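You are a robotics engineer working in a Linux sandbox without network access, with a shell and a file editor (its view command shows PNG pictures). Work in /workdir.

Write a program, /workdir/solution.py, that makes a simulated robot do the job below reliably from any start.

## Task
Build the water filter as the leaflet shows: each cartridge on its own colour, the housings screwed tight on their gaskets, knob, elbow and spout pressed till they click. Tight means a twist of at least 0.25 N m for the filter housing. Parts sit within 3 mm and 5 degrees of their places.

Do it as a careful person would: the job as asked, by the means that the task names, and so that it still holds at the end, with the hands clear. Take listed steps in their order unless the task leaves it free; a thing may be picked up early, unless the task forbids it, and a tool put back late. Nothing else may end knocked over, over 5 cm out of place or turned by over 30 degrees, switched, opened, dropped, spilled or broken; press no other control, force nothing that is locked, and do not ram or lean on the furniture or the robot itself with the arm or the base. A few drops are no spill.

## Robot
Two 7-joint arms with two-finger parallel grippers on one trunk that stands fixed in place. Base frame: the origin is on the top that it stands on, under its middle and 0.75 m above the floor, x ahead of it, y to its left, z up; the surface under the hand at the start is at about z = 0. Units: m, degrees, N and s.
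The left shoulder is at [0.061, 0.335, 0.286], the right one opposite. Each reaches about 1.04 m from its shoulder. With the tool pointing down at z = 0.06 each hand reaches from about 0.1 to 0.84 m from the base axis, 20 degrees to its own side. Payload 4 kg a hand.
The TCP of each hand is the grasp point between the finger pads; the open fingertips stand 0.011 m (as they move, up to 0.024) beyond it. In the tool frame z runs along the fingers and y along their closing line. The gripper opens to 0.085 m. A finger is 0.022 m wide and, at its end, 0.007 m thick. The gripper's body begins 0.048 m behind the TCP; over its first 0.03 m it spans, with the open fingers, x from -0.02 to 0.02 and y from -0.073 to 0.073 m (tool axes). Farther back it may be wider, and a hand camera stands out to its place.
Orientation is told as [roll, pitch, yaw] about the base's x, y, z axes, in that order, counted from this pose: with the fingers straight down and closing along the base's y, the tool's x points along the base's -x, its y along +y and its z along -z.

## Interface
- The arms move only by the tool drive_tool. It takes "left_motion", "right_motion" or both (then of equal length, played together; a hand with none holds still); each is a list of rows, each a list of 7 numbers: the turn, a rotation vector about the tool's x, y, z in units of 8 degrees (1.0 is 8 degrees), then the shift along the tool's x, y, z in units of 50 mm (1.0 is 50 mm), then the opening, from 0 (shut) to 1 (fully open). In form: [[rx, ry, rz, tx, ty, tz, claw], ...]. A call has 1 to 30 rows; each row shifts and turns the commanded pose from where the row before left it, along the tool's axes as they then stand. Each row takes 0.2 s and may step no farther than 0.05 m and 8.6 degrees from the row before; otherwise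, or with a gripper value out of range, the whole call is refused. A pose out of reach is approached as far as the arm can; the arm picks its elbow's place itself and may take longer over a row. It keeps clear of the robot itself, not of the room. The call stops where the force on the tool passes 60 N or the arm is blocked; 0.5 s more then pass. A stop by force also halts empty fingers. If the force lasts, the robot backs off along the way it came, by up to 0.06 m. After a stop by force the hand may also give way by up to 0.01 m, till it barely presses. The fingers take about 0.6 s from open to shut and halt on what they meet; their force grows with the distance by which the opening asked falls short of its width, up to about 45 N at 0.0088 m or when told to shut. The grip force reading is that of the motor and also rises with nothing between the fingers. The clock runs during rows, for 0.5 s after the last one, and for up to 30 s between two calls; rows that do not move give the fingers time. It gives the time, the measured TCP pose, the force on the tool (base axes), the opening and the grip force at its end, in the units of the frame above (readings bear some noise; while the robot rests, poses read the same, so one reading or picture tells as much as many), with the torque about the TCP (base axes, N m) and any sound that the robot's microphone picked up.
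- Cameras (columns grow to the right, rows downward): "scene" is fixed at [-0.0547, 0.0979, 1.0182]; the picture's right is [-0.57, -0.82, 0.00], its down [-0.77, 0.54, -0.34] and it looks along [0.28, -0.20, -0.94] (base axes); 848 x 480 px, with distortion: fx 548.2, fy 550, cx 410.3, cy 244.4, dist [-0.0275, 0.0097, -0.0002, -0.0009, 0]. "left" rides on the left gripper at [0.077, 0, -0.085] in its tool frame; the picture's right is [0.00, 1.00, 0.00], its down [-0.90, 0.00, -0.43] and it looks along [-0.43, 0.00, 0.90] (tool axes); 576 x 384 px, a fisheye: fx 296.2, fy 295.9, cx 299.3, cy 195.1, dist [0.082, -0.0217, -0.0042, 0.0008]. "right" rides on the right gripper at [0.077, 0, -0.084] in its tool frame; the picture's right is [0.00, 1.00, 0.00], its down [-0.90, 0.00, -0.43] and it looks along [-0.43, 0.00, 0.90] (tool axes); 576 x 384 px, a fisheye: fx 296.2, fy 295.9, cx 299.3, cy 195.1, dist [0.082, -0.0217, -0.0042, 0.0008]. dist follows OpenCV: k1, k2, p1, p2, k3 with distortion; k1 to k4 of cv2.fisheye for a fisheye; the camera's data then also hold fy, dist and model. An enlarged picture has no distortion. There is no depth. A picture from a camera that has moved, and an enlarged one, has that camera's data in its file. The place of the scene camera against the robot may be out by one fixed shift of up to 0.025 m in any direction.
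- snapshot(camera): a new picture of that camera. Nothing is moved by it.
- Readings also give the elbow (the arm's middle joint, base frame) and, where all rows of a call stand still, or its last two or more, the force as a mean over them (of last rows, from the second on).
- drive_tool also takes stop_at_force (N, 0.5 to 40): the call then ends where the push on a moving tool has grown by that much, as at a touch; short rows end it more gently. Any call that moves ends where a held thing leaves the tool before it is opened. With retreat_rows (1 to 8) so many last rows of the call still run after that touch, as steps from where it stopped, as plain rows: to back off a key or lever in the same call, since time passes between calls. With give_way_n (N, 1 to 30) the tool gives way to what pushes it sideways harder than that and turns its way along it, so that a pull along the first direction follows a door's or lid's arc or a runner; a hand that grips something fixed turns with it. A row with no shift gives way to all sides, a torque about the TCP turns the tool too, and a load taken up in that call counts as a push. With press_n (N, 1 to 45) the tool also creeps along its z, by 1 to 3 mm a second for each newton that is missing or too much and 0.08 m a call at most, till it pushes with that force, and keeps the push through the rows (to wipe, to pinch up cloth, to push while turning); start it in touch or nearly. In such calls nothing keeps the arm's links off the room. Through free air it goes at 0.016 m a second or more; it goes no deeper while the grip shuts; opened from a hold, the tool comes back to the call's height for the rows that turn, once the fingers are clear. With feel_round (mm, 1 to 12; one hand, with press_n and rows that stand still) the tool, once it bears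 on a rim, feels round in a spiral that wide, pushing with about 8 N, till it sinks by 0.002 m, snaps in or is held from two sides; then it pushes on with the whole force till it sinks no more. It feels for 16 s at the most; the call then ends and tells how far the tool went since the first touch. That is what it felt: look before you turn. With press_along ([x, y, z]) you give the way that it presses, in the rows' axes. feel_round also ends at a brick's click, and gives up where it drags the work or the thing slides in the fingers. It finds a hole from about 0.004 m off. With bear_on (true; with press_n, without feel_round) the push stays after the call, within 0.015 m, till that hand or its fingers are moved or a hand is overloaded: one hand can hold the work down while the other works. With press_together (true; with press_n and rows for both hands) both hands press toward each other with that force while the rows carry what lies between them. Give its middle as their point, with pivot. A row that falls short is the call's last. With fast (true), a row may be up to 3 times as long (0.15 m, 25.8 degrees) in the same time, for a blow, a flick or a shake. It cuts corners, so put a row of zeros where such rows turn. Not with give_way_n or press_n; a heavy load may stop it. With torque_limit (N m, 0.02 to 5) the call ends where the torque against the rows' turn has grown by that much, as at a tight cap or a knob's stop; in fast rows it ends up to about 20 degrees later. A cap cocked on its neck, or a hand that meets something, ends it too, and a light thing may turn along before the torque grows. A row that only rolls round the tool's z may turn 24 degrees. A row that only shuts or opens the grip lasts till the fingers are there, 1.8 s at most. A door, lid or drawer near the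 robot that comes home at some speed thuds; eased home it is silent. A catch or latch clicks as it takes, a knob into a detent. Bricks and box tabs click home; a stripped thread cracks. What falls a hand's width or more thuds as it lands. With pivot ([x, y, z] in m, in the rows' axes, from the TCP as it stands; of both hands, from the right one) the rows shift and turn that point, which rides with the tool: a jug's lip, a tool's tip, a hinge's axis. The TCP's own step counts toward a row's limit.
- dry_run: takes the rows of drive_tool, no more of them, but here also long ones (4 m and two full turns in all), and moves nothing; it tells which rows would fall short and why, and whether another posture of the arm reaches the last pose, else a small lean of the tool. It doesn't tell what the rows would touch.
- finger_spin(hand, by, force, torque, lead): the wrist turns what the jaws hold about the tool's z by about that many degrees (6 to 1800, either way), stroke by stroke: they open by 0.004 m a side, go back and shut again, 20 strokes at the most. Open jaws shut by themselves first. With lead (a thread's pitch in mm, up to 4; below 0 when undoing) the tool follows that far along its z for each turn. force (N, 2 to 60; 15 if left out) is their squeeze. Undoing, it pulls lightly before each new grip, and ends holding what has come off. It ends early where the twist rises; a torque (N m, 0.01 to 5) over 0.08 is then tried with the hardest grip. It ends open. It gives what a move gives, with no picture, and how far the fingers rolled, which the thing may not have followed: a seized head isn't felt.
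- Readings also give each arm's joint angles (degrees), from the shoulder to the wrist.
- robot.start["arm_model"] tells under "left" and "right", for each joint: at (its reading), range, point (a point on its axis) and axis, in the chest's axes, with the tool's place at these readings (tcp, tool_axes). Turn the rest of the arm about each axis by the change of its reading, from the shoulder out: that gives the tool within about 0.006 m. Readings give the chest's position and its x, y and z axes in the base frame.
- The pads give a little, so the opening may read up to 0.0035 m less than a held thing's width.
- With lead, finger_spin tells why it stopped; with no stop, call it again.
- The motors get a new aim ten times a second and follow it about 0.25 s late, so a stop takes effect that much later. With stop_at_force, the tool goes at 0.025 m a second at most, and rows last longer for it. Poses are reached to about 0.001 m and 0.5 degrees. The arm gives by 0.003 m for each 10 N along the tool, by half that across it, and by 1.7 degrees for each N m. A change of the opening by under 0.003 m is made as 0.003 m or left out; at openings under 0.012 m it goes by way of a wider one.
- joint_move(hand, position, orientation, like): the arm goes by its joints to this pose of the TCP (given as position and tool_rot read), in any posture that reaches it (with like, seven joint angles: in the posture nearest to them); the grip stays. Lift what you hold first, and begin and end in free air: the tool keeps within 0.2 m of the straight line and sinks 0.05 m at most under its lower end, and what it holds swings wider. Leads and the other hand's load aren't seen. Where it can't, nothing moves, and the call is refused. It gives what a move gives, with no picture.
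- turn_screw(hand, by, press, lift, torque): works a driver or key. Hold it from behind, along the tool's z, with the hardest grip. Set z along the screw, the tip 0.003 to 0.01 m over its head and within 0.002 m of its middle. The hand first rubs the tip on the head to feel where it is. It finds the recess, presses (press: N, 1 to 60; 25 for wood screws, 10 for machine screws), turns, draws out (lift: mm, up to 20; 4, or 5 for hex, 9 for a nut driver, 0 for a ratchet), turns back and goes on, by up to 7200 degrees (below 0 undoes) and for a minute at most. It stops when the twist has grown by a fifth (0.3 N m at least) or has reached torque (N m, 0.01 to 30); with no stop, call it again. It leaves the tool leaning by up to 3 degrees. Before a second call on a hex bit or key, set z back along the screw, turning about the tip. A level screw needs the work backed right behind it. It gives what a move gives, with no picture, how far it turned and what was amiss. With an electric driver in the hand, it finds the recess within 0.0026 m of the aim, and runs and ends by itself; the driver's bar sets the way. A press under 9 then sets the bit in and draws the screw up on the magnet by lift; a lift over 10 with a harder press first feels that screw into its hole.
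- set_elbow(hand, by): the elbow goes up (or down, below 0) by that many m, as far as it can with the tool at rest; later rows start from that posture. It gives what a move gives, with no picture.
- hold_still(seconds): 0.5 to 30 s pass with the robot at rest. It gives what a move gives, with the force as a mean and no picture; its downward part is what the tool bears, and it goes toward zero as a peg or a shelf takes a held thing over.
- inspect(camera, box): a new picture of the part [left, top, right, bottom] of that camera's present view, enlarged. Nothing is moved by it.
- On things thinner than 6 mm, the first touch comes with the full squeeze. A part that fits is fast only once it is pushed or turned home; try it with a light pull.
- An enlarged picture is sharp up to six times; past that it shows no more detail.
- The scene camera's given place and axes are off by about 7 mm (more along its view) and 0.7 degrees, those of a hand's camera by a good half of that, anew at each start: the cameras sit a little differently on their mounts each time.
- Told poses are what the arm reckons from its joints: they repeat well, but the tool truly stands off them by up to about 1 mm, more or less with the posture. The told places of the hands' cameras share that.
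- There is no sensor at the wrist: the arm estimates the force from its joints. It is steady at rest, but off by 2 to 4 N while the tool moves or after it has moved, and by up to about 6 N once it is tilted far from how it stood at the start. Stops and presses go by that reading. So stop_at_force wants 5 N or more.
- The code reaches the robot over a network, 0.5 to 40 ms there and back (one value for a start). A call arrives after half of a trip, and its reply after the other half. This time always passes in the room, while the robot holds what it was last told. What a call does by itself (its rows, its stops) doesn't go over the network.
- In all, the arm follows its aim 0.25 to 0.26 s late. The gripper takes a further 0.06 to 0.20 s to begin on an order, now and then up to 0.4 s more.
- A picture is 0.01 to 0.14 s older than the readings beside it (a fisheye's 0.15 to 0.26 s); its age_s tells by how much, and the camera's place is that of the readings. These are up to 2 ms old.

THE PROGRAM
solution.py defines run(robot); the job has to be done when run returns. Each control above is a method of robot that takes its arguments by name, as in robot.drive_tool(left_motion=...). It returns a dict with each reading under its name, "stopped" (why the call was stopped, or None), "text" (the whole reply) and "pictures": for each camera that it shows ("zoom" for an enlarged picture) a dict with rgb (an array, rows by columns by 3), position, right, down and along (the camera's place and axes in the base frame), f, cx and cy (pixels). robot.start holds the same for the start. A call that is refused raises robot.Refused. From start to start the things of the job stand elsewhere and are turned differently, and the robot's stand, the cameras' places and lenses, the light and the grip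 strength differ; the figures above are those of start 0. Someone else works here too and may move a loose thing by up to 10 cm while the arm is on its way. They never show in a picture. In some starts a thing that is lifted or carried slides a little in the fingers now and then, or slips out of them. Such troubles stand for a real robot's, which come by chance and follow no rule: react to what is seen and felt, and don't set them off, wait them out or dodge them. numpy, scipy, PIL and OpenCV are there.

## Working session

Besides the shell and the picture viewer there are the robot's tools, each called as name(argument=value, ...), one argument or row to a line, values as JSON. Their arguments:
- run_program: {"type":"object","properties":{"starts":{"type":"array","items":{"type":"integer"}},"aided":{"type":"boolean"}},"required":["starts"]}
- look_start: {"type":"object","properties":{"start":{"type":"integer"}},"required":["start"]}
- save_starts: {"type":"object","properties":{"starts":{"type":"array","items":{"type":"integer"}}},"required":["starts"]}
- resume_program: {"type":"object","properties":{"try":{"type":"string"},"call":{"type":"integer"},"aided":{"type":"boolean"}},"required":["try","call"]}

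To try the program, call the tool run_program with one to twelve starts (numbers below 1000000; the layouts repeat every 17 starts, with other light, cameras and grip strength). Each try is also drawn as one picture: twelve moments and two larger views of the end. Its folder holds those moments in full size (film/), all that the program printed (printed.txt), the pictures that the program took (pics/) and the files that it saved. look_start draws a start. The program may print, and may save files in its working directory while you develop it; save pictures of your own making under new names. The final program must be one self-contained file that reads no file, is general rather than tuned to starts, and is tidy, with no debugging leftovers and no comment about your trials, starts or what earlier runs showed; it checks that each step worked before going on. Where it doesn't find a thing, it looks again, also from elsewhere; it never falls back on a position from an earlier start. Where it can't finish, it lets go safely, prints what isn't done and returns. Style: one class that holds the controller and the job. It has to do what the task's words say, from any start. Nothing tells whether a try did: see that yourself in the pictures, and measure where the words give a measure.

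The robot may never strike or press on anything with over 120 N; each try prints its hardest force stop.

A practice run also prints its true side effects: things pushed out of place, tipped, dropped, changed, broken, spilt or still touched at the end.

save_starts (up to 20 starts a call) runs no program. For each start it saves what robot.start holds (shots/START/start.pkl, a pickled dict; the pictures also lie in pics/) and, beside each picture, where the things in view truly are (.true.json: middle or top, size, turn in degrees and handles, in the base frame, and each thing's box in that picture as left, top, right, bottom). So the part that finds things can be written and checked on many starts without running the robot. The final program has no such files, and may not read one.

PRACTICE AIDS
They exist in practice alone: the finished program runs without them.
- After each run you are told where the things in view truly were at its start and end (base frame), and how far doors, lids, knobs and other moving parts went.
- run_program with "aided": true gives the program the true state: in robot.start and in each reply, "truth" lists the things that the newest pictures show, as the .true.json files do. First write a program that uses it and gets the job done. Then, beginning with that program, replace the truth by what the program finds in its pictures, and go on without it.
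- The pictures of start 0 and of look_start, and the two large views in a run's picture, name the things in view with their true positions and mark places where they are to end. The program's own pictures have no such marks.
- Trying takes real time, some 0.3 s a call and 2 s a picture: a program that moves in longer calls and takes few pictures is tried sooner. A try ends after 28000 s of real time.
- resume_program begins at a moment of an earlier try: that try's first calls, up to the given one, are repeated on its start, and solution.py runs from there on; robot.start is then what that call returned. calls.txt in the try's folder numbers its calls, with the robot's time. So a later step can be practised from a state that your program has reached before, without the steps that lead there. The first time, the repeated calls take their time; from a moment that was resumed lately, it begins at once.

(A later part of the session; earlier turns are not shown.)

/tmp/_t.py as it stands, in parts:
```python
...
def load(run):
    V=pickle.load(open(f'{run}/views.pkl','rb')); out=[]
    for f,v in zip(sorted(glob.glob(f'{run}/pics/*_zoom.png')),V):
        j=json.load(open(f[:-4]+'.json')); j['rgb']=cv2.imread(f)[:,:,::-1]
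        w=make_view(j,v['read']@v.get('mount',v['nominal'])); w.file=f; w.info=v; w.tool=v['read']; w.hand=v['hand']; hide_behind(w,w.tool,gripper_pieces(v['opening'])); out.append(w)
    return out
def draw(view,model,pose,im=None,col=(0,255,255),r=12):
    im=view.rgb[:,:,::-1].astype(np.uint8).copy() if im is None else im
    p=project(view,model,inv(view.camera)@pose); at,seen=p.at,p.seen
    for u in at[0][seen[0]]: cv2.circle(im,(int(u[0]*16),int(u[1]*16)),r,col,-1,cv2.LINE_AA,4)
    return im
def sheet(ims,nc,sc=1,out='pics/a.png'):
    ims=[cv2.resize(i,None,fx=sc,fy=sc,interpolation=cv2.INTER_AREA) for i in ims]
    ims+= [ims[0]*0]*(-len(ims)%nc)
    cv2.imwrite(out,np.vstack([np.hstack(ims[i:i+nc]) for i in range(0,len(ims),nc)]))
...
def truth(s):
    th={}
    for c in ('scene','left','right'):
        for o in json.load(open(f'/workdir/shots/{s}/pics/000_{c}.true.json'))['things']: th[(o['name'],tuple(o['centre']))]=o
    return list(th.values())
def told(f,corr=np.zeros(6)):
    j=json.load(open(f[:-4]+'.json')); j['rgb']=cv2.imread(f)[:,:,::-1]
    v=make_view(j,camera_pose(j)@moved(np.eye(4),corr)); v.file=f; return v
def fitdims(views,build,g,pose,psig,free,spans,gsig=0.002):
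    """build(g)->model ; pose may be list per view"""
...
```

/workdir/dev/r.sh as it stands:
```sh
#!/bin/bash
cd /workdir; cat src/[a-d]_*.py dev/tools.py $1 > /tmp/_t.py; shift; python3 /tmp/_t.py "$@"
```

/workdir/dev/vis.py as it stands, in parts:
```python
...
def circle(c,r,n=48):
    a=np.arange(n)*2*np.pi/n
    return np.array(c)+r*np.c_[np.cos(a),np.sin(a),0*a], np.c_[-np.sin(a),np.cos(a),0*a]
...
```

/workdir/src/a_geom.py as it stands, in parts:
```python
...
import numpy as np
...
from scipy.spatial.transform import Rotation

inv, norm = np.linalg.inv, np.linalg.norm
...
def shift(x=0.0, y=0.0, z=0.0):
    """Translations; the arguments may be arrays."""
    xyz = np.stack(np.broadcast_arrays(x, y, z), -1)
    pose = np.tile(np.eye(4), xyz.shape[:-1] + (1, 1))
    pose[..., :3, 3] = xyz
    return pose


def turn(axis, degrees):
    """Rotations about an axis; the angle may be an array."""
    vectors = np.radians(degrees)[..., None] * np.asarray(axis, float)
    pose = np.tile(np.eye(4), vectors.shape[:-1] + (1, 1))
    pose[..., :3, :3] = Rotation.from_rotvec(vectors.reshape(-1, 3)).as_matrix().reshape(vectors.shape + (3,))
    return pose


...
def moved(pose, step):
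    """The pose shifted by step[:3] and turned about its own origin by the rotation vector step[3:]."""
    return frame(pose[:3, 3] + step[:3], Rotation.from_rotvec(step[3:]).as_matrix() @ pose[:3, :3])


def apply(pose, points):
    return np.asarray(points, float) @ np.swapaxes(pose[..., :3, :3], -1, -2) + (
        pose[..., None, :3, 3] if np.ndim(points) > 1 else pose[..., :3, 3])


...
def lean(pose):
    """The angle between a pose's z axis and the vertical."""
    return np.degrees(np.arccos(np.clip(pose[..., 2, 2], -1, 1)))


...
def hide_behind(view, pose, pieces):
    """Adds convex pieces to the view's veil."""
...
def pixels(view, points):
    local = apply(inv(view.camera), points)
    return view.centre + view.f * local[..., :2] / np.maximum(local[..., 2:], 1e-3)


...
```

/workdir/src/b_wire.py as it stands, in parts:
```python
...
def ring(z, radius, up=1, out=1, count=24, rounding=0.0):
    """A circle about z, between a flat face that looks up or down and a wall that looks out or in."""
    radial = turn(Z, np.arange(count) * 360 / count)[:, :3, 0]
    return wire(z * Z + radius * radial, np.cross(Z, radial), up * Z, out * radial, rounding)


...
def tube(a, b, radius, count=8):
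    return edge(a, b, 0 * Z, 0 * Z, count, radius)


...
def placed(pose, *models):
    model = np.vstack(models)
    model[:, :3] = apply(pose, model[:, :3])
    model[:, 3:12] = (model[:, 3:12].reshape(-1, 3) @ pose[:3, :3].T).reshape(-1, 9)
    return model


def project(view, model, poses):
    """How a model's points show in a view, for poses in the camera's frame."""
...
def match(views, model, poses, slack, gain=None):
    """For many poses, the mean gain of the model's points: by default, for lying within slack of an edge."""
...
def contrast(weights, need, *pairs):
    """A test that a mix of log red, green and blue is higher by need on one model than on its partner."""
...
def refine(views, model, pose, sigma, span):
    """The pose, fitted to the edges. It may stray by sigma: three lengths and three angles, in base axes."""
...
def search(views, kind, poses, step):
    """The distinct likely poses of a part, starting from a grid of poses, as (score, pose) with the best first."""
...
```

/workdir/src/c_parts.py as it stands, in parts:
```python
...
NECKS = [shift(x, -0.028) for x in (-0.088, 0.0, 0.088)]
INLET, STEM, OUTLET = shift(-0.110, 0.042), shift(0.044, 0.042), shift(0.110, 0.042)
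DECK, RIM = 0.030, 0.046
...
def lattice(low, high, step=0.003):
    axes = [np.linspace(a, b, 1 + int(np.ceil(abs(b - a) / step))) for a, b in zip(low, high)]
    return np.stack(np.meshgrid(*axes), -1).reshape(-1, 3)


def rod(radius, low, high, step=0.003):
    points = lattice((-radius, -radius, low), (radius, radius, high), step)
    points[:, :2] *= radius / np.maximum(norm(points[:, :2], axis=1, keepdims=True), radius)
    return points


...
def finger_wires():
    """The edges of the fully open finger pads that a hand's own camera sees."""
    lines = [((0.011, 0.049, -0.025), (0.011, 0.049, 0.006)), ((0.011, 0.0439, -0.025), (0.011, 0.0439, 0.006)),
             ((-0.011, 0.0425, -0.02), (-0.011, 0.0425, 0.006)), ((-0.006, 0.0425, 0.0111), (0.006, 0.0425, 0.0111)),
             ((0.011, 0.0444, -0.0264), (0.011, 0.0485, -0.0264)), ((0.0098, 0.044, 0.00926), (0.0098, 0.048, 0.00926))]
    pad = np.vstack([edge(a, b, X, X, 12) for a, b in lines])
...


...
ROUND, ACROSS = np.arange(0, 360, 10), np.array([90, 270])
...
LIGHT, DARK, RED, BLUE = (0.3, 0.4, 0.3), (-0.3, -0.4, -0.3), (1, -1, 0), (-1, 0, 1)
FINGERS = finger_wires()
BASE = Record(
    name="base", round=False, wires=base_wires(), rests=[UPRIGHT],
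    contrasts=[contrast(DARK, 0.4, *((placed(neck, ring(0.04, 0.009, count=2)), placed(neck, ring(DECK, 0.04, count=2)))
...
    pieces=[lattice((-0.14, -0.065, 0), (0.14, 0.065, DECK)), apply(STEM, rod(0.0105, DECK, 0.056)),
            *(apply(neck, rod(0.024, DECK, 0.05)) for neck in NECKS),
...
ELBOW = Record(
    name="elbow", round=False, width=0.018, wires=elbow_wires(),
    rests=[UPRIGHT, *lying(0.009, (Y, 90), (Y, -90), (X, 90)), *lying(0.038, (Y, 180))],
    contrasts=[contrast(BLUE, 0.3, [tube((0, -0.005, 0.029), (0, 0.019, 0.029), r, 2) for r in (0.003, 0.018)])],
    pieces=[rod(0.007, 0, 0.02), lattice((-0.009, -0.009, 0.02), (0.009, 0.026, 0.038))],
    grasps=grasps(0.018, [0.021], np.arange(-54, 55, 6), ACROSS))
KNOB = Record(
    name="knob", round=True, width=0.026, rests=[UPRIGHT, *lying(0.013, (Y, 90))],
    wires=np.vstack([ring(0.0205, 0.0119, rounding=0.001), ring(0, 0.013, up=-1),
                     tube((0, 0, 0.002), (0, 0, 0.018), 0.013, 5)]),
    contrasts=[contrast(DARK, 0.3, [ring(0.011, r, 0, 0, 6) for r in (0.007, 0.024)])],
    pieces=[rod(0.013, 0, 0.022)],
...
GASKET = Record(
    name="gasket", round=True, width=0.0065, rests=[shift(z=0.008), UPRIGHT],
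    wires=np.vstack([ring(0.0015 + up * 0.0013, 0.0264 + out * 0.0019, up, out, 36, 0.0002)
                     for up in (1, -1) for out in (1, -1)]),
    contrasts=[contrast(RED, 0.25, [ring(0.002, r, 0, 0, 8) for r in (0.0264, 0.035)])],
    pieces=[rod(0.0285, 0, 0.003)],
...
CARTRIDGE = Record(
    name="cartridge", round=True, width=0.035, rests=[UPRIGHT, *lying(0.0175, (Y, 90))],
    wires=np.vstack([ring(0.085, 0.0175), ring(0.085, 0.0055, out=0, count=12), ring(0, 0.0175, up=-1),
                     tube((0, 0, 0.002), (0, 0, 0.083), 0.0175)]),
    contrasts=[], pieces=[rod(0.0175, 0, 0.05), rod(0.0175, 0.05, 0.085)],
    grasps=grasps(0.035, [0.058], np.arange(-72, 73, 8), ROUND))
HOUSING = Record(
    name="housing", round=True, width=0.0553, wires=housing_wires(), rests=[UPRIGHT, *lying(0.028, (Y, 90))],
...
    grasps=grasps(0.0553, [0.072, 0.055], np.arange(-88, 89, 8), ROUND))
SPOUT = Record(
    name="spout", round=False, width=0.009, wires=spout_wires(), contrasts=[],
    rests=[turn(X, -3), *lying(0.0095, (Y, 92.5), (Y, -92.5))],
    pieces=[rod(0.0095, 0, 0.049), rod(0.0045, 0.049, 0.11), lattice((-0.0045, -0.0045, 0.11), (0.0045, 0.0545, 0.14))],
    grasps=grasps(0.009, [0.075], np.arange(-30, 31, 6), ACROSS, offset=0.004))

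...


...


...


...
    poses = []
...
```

View /workdir/pics/a.png

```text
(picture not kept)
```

```bash
cd /workdir && python3 - <<'E'
s=open('src/a_geom.py').read()
s=s.replace("from scipy.spatial.transform import Rotation","from scipy.spatial import cKDTree\nfrom scipy.spatial.transform import Rotation")
open('src/a_geom.py','w').write(s)
s=open('src/c_parts.py').read()
a=s.index('    contrasts=[contrast(LIGHT, 0.2, [ring(z, 0.028'); b=s.index('SPOUT = Record')
s=s[:a]+'''    contrasts=[contrast(LIGHT, 0.2, [ring(z, 0.028, 0, count=9) for z in (0.009, 0.03)],
                        [ring(0.1, r, out=0, count=8) for r in (0.019, 0.036)]),
               contrast(BLUE, 0.1, [tube((0, 0, 0.015), (0, 0, 0.07), r, 3) for r in (0.017, 0.038)])],
    pieces=[rod(0.028, 0, 0.06), rod(0.028, 0.06, 0.1)],
    grasps=grasps(0.0553, [0.072, 0.055], np.arange(-88, 89, 8), ROUND))
'''+s[b:]
s=s.replace("lattice((-0.14, -0.065, 0.027), (0.14, 0.065, DECK))","lattice((-0.14, -0.065, 0), (0.14, 0.065, DECK))")
s=s.replace("pieces=[rod(0.0175, 0, 0.085)]","pieces=[rod(0.0175, 0, 0.05), rod(0.0175, 0.05, 0.085)]")
s=s.replace("return np.vstack([pad, placed(np.diag([1, -1, 1, 1]), pad)])","return [placed(np.diag([1, -1, 1, 1]), pad), pad]")
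s=s.replace('''                                     for neck in NECKS))],''','''                                     for neck in NECKS)),
               contrast(BLUE, 0.3, [placed(INLET, ring(RIM, r, count=4)) for r in (0.0095, 0.022)])],''')
s+='''

def body(kind, pose):
    return apply(pose, np.vstack(kind.pieces))


def middle(kind, pose):
    return apply(pose, kind.wires[:, :3].mean(0))


def clashes(kind, pose, things):
    """Whether the part would reach well into one of the things."""
    core = apply(pose, np.vstack([(piece[::7] + piece.mean(0)) / 2 for piece in kind.pieces]))
    return any(cKDTree(core).query(body(thing.kind, thing.pose), distance_upper_bound=0.003)[0].min() < 0.003
               for thing in things if norm(middle(thing.kind, thing.pose) - middle(kind, pose)) < 0.25)


def rest_poses(kind, rests, places, step):
    """The part in each of these ways of resting, with its middle over each place and turned all ways."""
    poses = []
    for rest in rests:
        centred = shift(*-middle(kind, rest)[:2]) @ rest
        size = norm(apply(centred, kind.wires[:, :3])[:, :2], axis=1).max()
        count = 1 if kind.round and lean(rest) % 180 == 0 else 8 + int(4.5 * size / step)
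        poses.append(shift(*places.T)[:, None] @ (turn(Z, np.arange(count) * 360 / count) @ centred))
    return np.concatenate([batch.reshape(-1, 4, 4) for batch in poses])
'''
open('src/c_parts.py','w').write(s)
E
cat > dev/det.py <<'E'
import time
M=pickle.load(open('dev/mounts.pkl','rb'))
ims=[]
for run,s in [(f'runs/011_start{s}',s) for s in (0,8,11,15)]+[(f'runs/012_start{s}',s) for s in (18,21,26,29)]:
    V=load(run); T=truth(s%17)
    for h,idx in (('right',(1,2)),('left',(5,6))):
        if (s,h) not in M:
            FV=[V[i] for i in idx]; T0=FV[0].tool
            for v in FV: v.veil[3:-3,3:-3]=9
            g=T0@shift(*lattice([-.012]*3,[.012]*3,.001).T); g=g[sum(match([v],m[::2],g,.0012) for v,m in zip(FV,FINGERS)).argmax()]
            g=refine(FV,np.vstack(FINGERS),g,(.002,.002,.002,.01,.01,.01),.001); N=FV[0].info['nominal']
            M[s,h]=np.r_[(inv(N)@inv(g)@T0@N)[:3,3],0,0,0]
    for v in V:
        if (s,v.hand) in M: v.camera=v.camera@moved(np.eye(4),M[s,v.hand])
        for y in (-.33,.33): hide_behind(v,shift(.06,y),[rod(.05,0,.03,.02),rod(.05,.03,.12,.02)])
    R,Lf,B=([0,3],[4],[9]) if s<17 else ([0,1,4],[5],[14])
    im=None; line=''; things=[Record(kind=Record(pieces=[rod(.047,0,.15,.004)],wires=ring(0,.01)),pose=shift(.06,-.33))]
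    for kind,vi,lo,hi,step,n,nr in ((BASE,B,(.15,-.35),(.5,.05),.008,1,1),(GASKET,Lf,(.05,-.05),(.45,.45),.004,3,2),(CARTRIDGE,Lf,(.05,-.05),(.45,.45),.004,3,1),(KNOB,R,(-.05,-.75),(.45,-.2),.004,1,1),(ELBOW,R,(-.05,-.75),(.45,-.2),.004,1,1),(HOUSING,R,(-.05,-.75),(.45,-.2),.005,3,1),(HOUSING,R,(-.05,-.75),(.45,-.2),.005,3,2),(SPOUT,R,(-.05,-.75),(.45,-.2),.005,1,1)):
        t=time.time(); W=[V[i] for i in vi]
        P=rest_poses(kind,kind.rests[(kind is HOUSING)*(nr-1):nr],lattice((*lo,.003),(*hi,.003),step),step); r=search(W,kind,P,step)
        cs=np.array([o['centre'] for o in T if o['name'].endswith(kind.name)])
        mid=np.vstack(kind.pieces); mid=(mid.min(0)+mid.max(0))/2
        d=lambda p: norm((cs-apply(p,mid))[:,:2],axis=1).min() if len(cs) else 0
        line+=f' {kind.name[:3]} '; k=0
        for a,p in r:
            if clashes(kind,p,things): continue
            ok=a>.25 and sum(x.kind is kind for x in things)<n
            line+='%d%s,'%(100*a,'' if d(p)<.012 else 'x')
            if not ok: break
            things.append(Record(kind=kind,pose=p))
            if kind in (HOUSING,SPOUT,ELBOW): im=draw(V[R[1]],kind.wires,p,im,r=20)
            for v in V: hide_behind(v,p,kind.pieces)
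    print(s,line); ims.append(im)
    pickle.dump([(x.kind.name,x.pose) for x in things[1:]],open(f'dev/things{s}.pkl','wb'))
sheet(ims,4,.75)
E
dev/r.sh dev/det.py
```

```text
0  bas 28, gas 73,70,70,3x, car 80,75,71,27x, kno 84,23x, elb 52,23x, hou 2x, hou 29,8x, spo 45x,31,
8  bas 73, gas 76,75,73,6x, car 81,75,66,30x, kno 77,22x, elb 45,17x, hou 2x, hou 30,19, spo 37,17x,
11  bas 77, gas 75,72,70,6x, car 79,78,78,23x, kno 84,26x, elb 55,17x, hou 6x, hou 22, spo 38,24x,
15  bas 76, gas 73,72,72,6x, car 83,80,79,24x, kno 91,16x, elb 54,18x, hou 11, hou 24, spo 45x,42,
18  bas 73, gas 72,71,71,7x, car 84,80,75,21x, kno 83,17x, elb 57,13x, hou 1x, hou 45,25,9x, spo 39,
21  bas 72, gas 72,70,69,7x, car 80,75,71,27x, kno 78,23x, elb 58,11x, hou 2, hou 43,32,6x, spo 46,
26  bas 76,2x, gas 74,67,67,6x, car 76,76,72,23x, kno 53,17x, elb 61,17x, hou 18, hou 15, spo 34,
29  bas 72, gas 74,72,72,7x, car 76,76,67,19x, kno 81,18x, elb 56,23x, hou 4, hou 33,18, spo 35,23x,
```

```bash
cd /workdir && cat > /tmp/s.py <<'E'
M=pickle.load(open('dev/mounts.pkl','rb'))
parts=dict(foot=ring(0,.028,up=-1),collar=ring(.014,.028),collar_o=ring(.014,.028,0),side=tube((0,0,.002),(0,0,.072),.0277,10),lidlow=ring(.0953,.0277,up=0),top=ring(.0995,.0248,out=0),topr=ring(.097,.025,rounding=.003),inner=ring(0,.0245,-1,0))
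tests=dict(cb=contrast(LIGHT,.2,[ring(z,.028,0,count=12) for z in(.009,.03)]),co=contrast(LIGHT,.2,[ring(z,.028,0,count=12) for z in(.007,-.008)]),
 bs=contrast(BLUE,.1,[tube((0,0,.015),(0,0,.07),r,3) for r in(.017,.038)]),bc=contrast(BLUE,.1,[ring(z,.028,0,count=12) for z in(.04,.007)]),lid=contrast(LIGHT,.2,[ring(.1,r,out=0,count=8) for r in(.019,.036)]),
 le=contrast(LIGHT,.2,[ring(z,.027,0,count=12) for z in(.097,.06)]))
print(list(parts),list(tests)); ims=[]
for s in (18,21,26,29):
    V=load(f'runs/012_start{s}'); W=[V[i] for i in(0,1,4)]
    for v in W: v.camera=v.camera@moved(np.eye(4),M[s,'right'])
    for o in truth(s%17):
        if o['name']!='filter housing': continue
        c=np.array(o['centre'])
        if o['tilt']: P=shift(*c)@turn(Z,np.arange(0,360,3))@turn(Y,90)@shift(z=-.05)
        else: P=shift(*c)[None]@shift(z=-.05)
        p=P[(match(W,HOUSING.wires,P,.002)*(1+tests['cb'](W,P))).argmax()]; p=refine(W,HOUSING.wires,p,(.002,.002,.001,.5,.5,3),.002)
        print(s,o['tilt'],*['%3d'%(100*match(W,m,p,.002)[0]) for m in parts.values()],'|',*['%3d'%(100*t(W,p)[0]) for t in tests.values()],(apply(p,(0,0,.05))-c).round(4))
        v=V[1]; u=pixels(v,c).astype(int); im=cv2.getRectSubPix(v.rgb[:,:,::-1].astype(np.uint8),(170,170),tuple(map(float,u))); im=cv2.resize(im,None,fx=2.5,fy=2.5,interpolation=cv2.INTER_CUBIC)
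        q=project(v,HOUSING.wires,inv(v.camera)@p)
        for a in (q.at[0][q.seen[0]]-u+85)*2.5-.5: cv2.circle(im,(int(a[0]),int(a[1])),1,(0,255,255),-1)
        ims.append(im)
sheet(ims,4,1)
E
dev/r.sh /tmp/s.py
```

```text
['foot', 'collar', 'collar_o', 'side', 'lidlow', 'top', 'topr', 'inner'] ['cb', 'co', 'bs', 'bc', 'lid', 'le']
18 0  33  24  35  51  30  49  76   0 |  29  57  -2  64  88  75 [-0.0001 -0.0001  0.0016]
18 90  72  -1  -3  51   2   0  65  54 |  87  44 100  28   0  82 [0.     0.0004 0.0015]
18 90  33  51  50  59  10  42  26  31 |  68  65 100  96  14  95 [-0.0001 -0.0011  0.0013]
21 0  66  20  33  57  47  54  76   0 |  38  85 -21  66  97  73 [ 0.0004 -0.0004  0.0004]
21 90  62  24   4  54  19  51  67  44 |  99  95  97  39  69 100 [-0.0002 -0.0012  0.0001]
21 90  75   8  -7  35  -4   0  61  53 |  84  62  83  73   0  81 [ 0.     -0.0009 -0.0002]
26 0  18  36  44  49  36  34  83   0 |  -5  55  26  82 100  94 [ 0.0001 -0.0002  0.0003]
26 90  45  31  13  47   0  13  36   0 |  78  81 100  81  24  69 [ 0.     -0.0004 -0.0008]
26 0  56  20  34  48  49  51  70   0 |  29  76 -35  55  97  97 [0.     0.     0.0003]
29 0  54  24  37  39  39  58  56   0 |  44  49  14  42  94  75 [ 0.0006 -0.0007  0.0008]
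29 90   2  70  76  60  62  13  11  -4 |  98  75 100  36  -6  16 [0.0011 0.0012 0.0013]
29 90  63   0  -7  49   1  38  73  69 |  89  72 100 100   3  92 [-0.0002  0.0001 -0.0006]
```

View /workdir/pics/a.png

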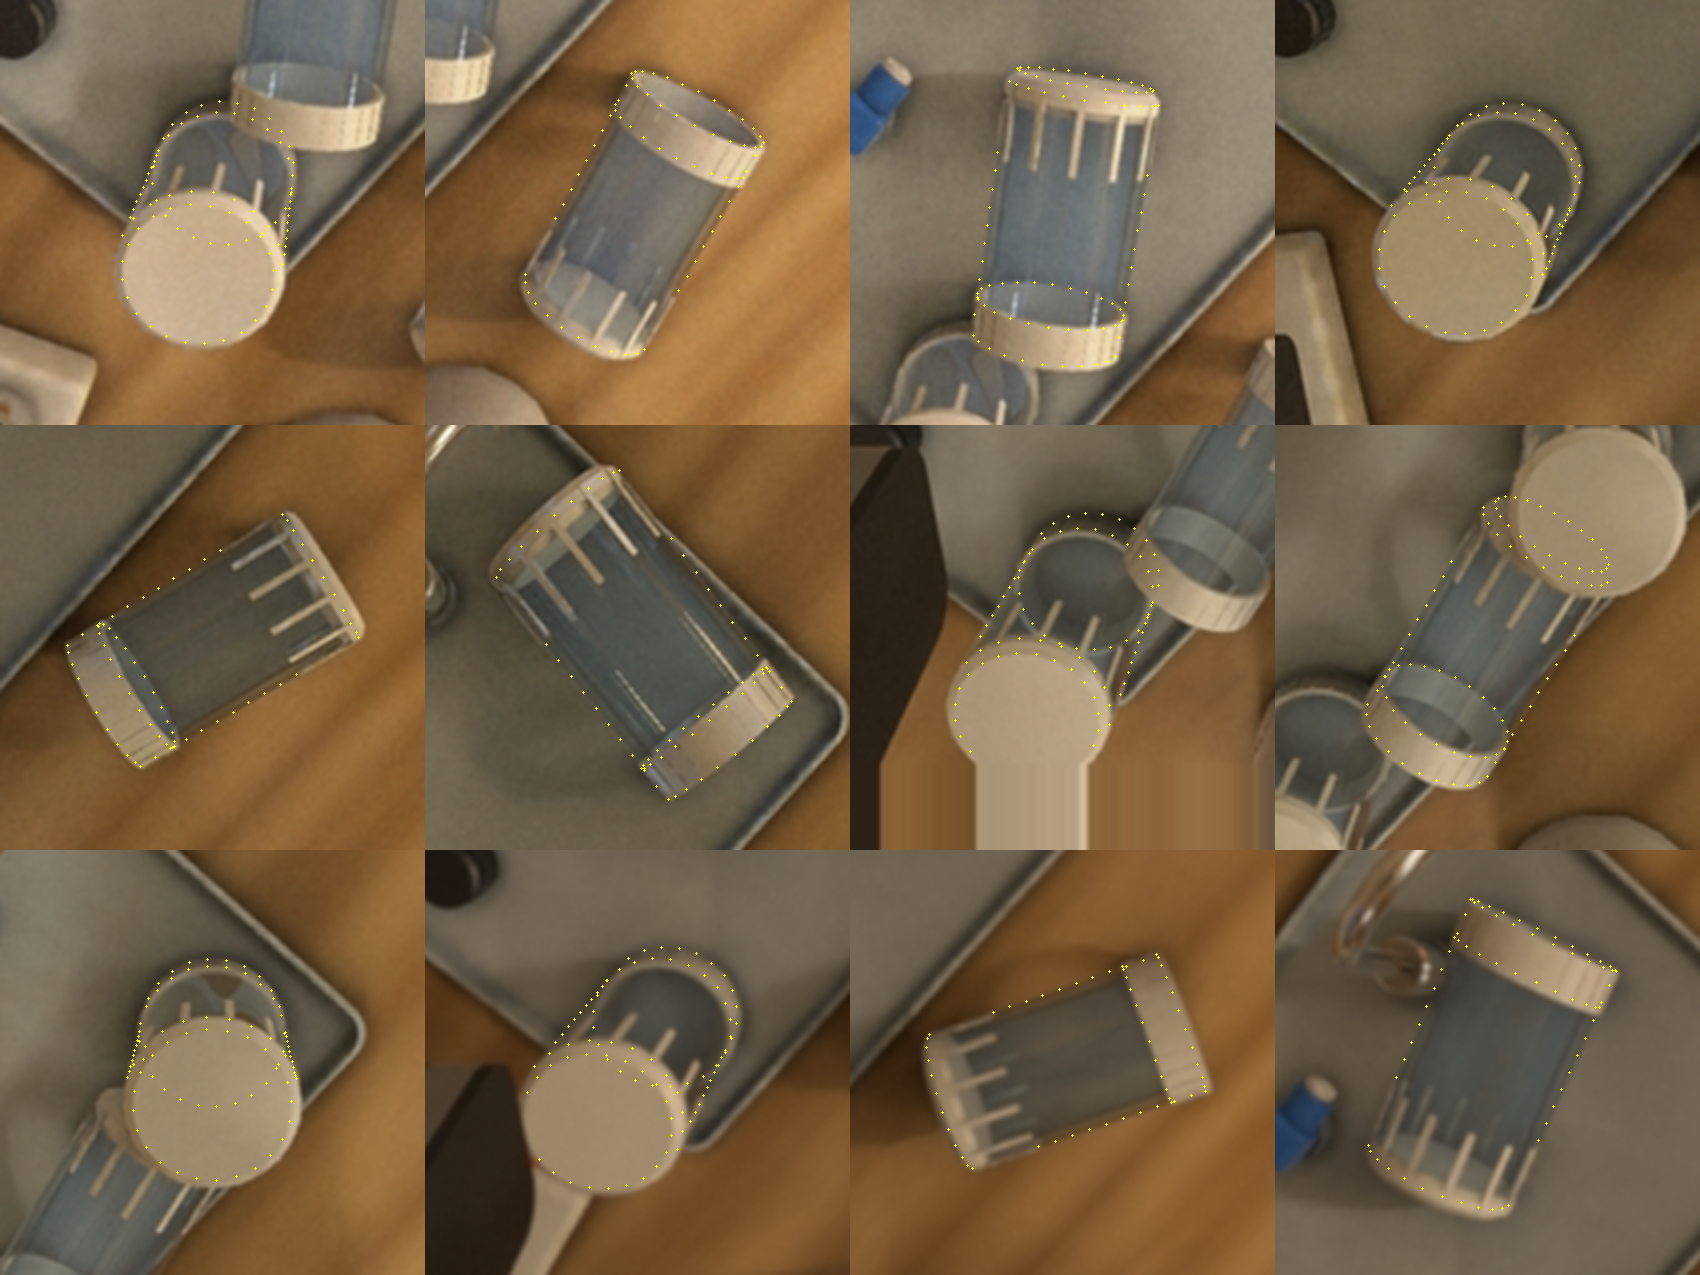

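```bash
cd /workdir && cat > /tmp/s.py <<'E'
M=pickle.load(open('dev/mounts.pkl','rb'))
def hw(g): return np.vstack([ring(0,g['r'],-1),ring(g['c'],g['r'],0),tube((0,0,.02),(0,0,.07),g['b']),tube((0,0,0.001),(0,0,.015),g['r'],3),ring(g['t']-g['k'],g['lr']-g['k'],rounding=g['k']),ring(g['l'],g['lr'],0),ring(0,g['i'],-1,0)])
G=dict(r=.028,c=.017,b=.0275,t=.1,lr=.0277,k=.003,l=.095,i=.0245)
allv=[]
for s in (18,21,26,29):
    V=load(f'runs/012_start{s}')
    for o in truth(s%17):
        if o['name']!='filter housing': continue
        W=[load(f'runs/012_start{s}')[i] for i in(0,1,4)]
        for v in W: v.camera=v.camera@moved(np.eye(4),M[s,'right'])
        c=np.array(o['centre'])
        P=shift(*c)@turn(Z,np.arange(0,360,3))@turn(Y,90)@shift(z=-.05) if o['tilt'] else shift(*c)[None]@shift(z=-.05)
        p=P[(match(W,hw(G),P,.002)).argmax()]; p=refine(W,hw(G),p,(.002,.002,.0005,.1,.1,3),.002)
        for v in W: v.camera=inv(p)@v.camera
        allv+=W
fitdims(allv,hw,G,np.eye(4),[0]*6,list(G),[.002,.0015,.001,.001],.002)
c=np.load('dev/x2.npy')[3:9]; ims=[]
for i,p in ((82,None),(67,None),(64,shift(.203,-.419,.004))):
    v=told('runs/004_start2/pics/%03d_zoom.png'%i,c)
    if p is None:
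        P=(shift(*lattice((.216,-.605,.032),(.236,-.585,.032),.002).T)[:,None]@(turn(Z,np.arange(0,360,3))@turn(Y,90)@shift(z=-.05))).reshape(-1,4,4); p=P[match([v],hw(G),P,.002).argmax()]
    m,p=fitdims([v],hw,G,p,[.003,.003,.001,.003,.003,.05],list(G),[.002,.0015,.001,.0007,.0005],.001); ims.append(draw(v,m,p,r=16))
sheet(ims,3,1)
E
dev/r.sh /tmp/s.py
```

```text
share 0.81 pose [-0.  0.  0.] [-0. -0.  0.] {'r': 28.42, 'c': 16.81, 'b': 27.65, 't': 100.62, 'lr': 28.12, 'k': 4.62, 'l': 93.23, 'i': 26.07}
share 0.86 pose [-0.44 -1.08  0.37] [ 0.01  0.03 -1.14] {'r': 27.9, 'c': 16.13, 'b': 27.47, 't': 99.45, 'lr': 27.89, 'k': 3.44, 'l': 96.64, 'i': 24.5}
share 0.60 pose [-0.8  -0.07  0.03] [-0.   -0.02 -0.23] {'r': 27.75, 'c': 15.88, 'b': 27.91, 't': 99.56, 'lr': 28.51, 'k': 3.32, 'l': 95.23, 'i': 24.63}
share 0.76 pose [0.21 0.89 0.02] [-0.01 -0.02 -0.01] {'r': 28.45, 'c': 18.61, 'b': 27.8, 't': 99.34, 'lr': 27.34, 'k': 3.64, 'l': 95.31, 'i': 24.5}
```

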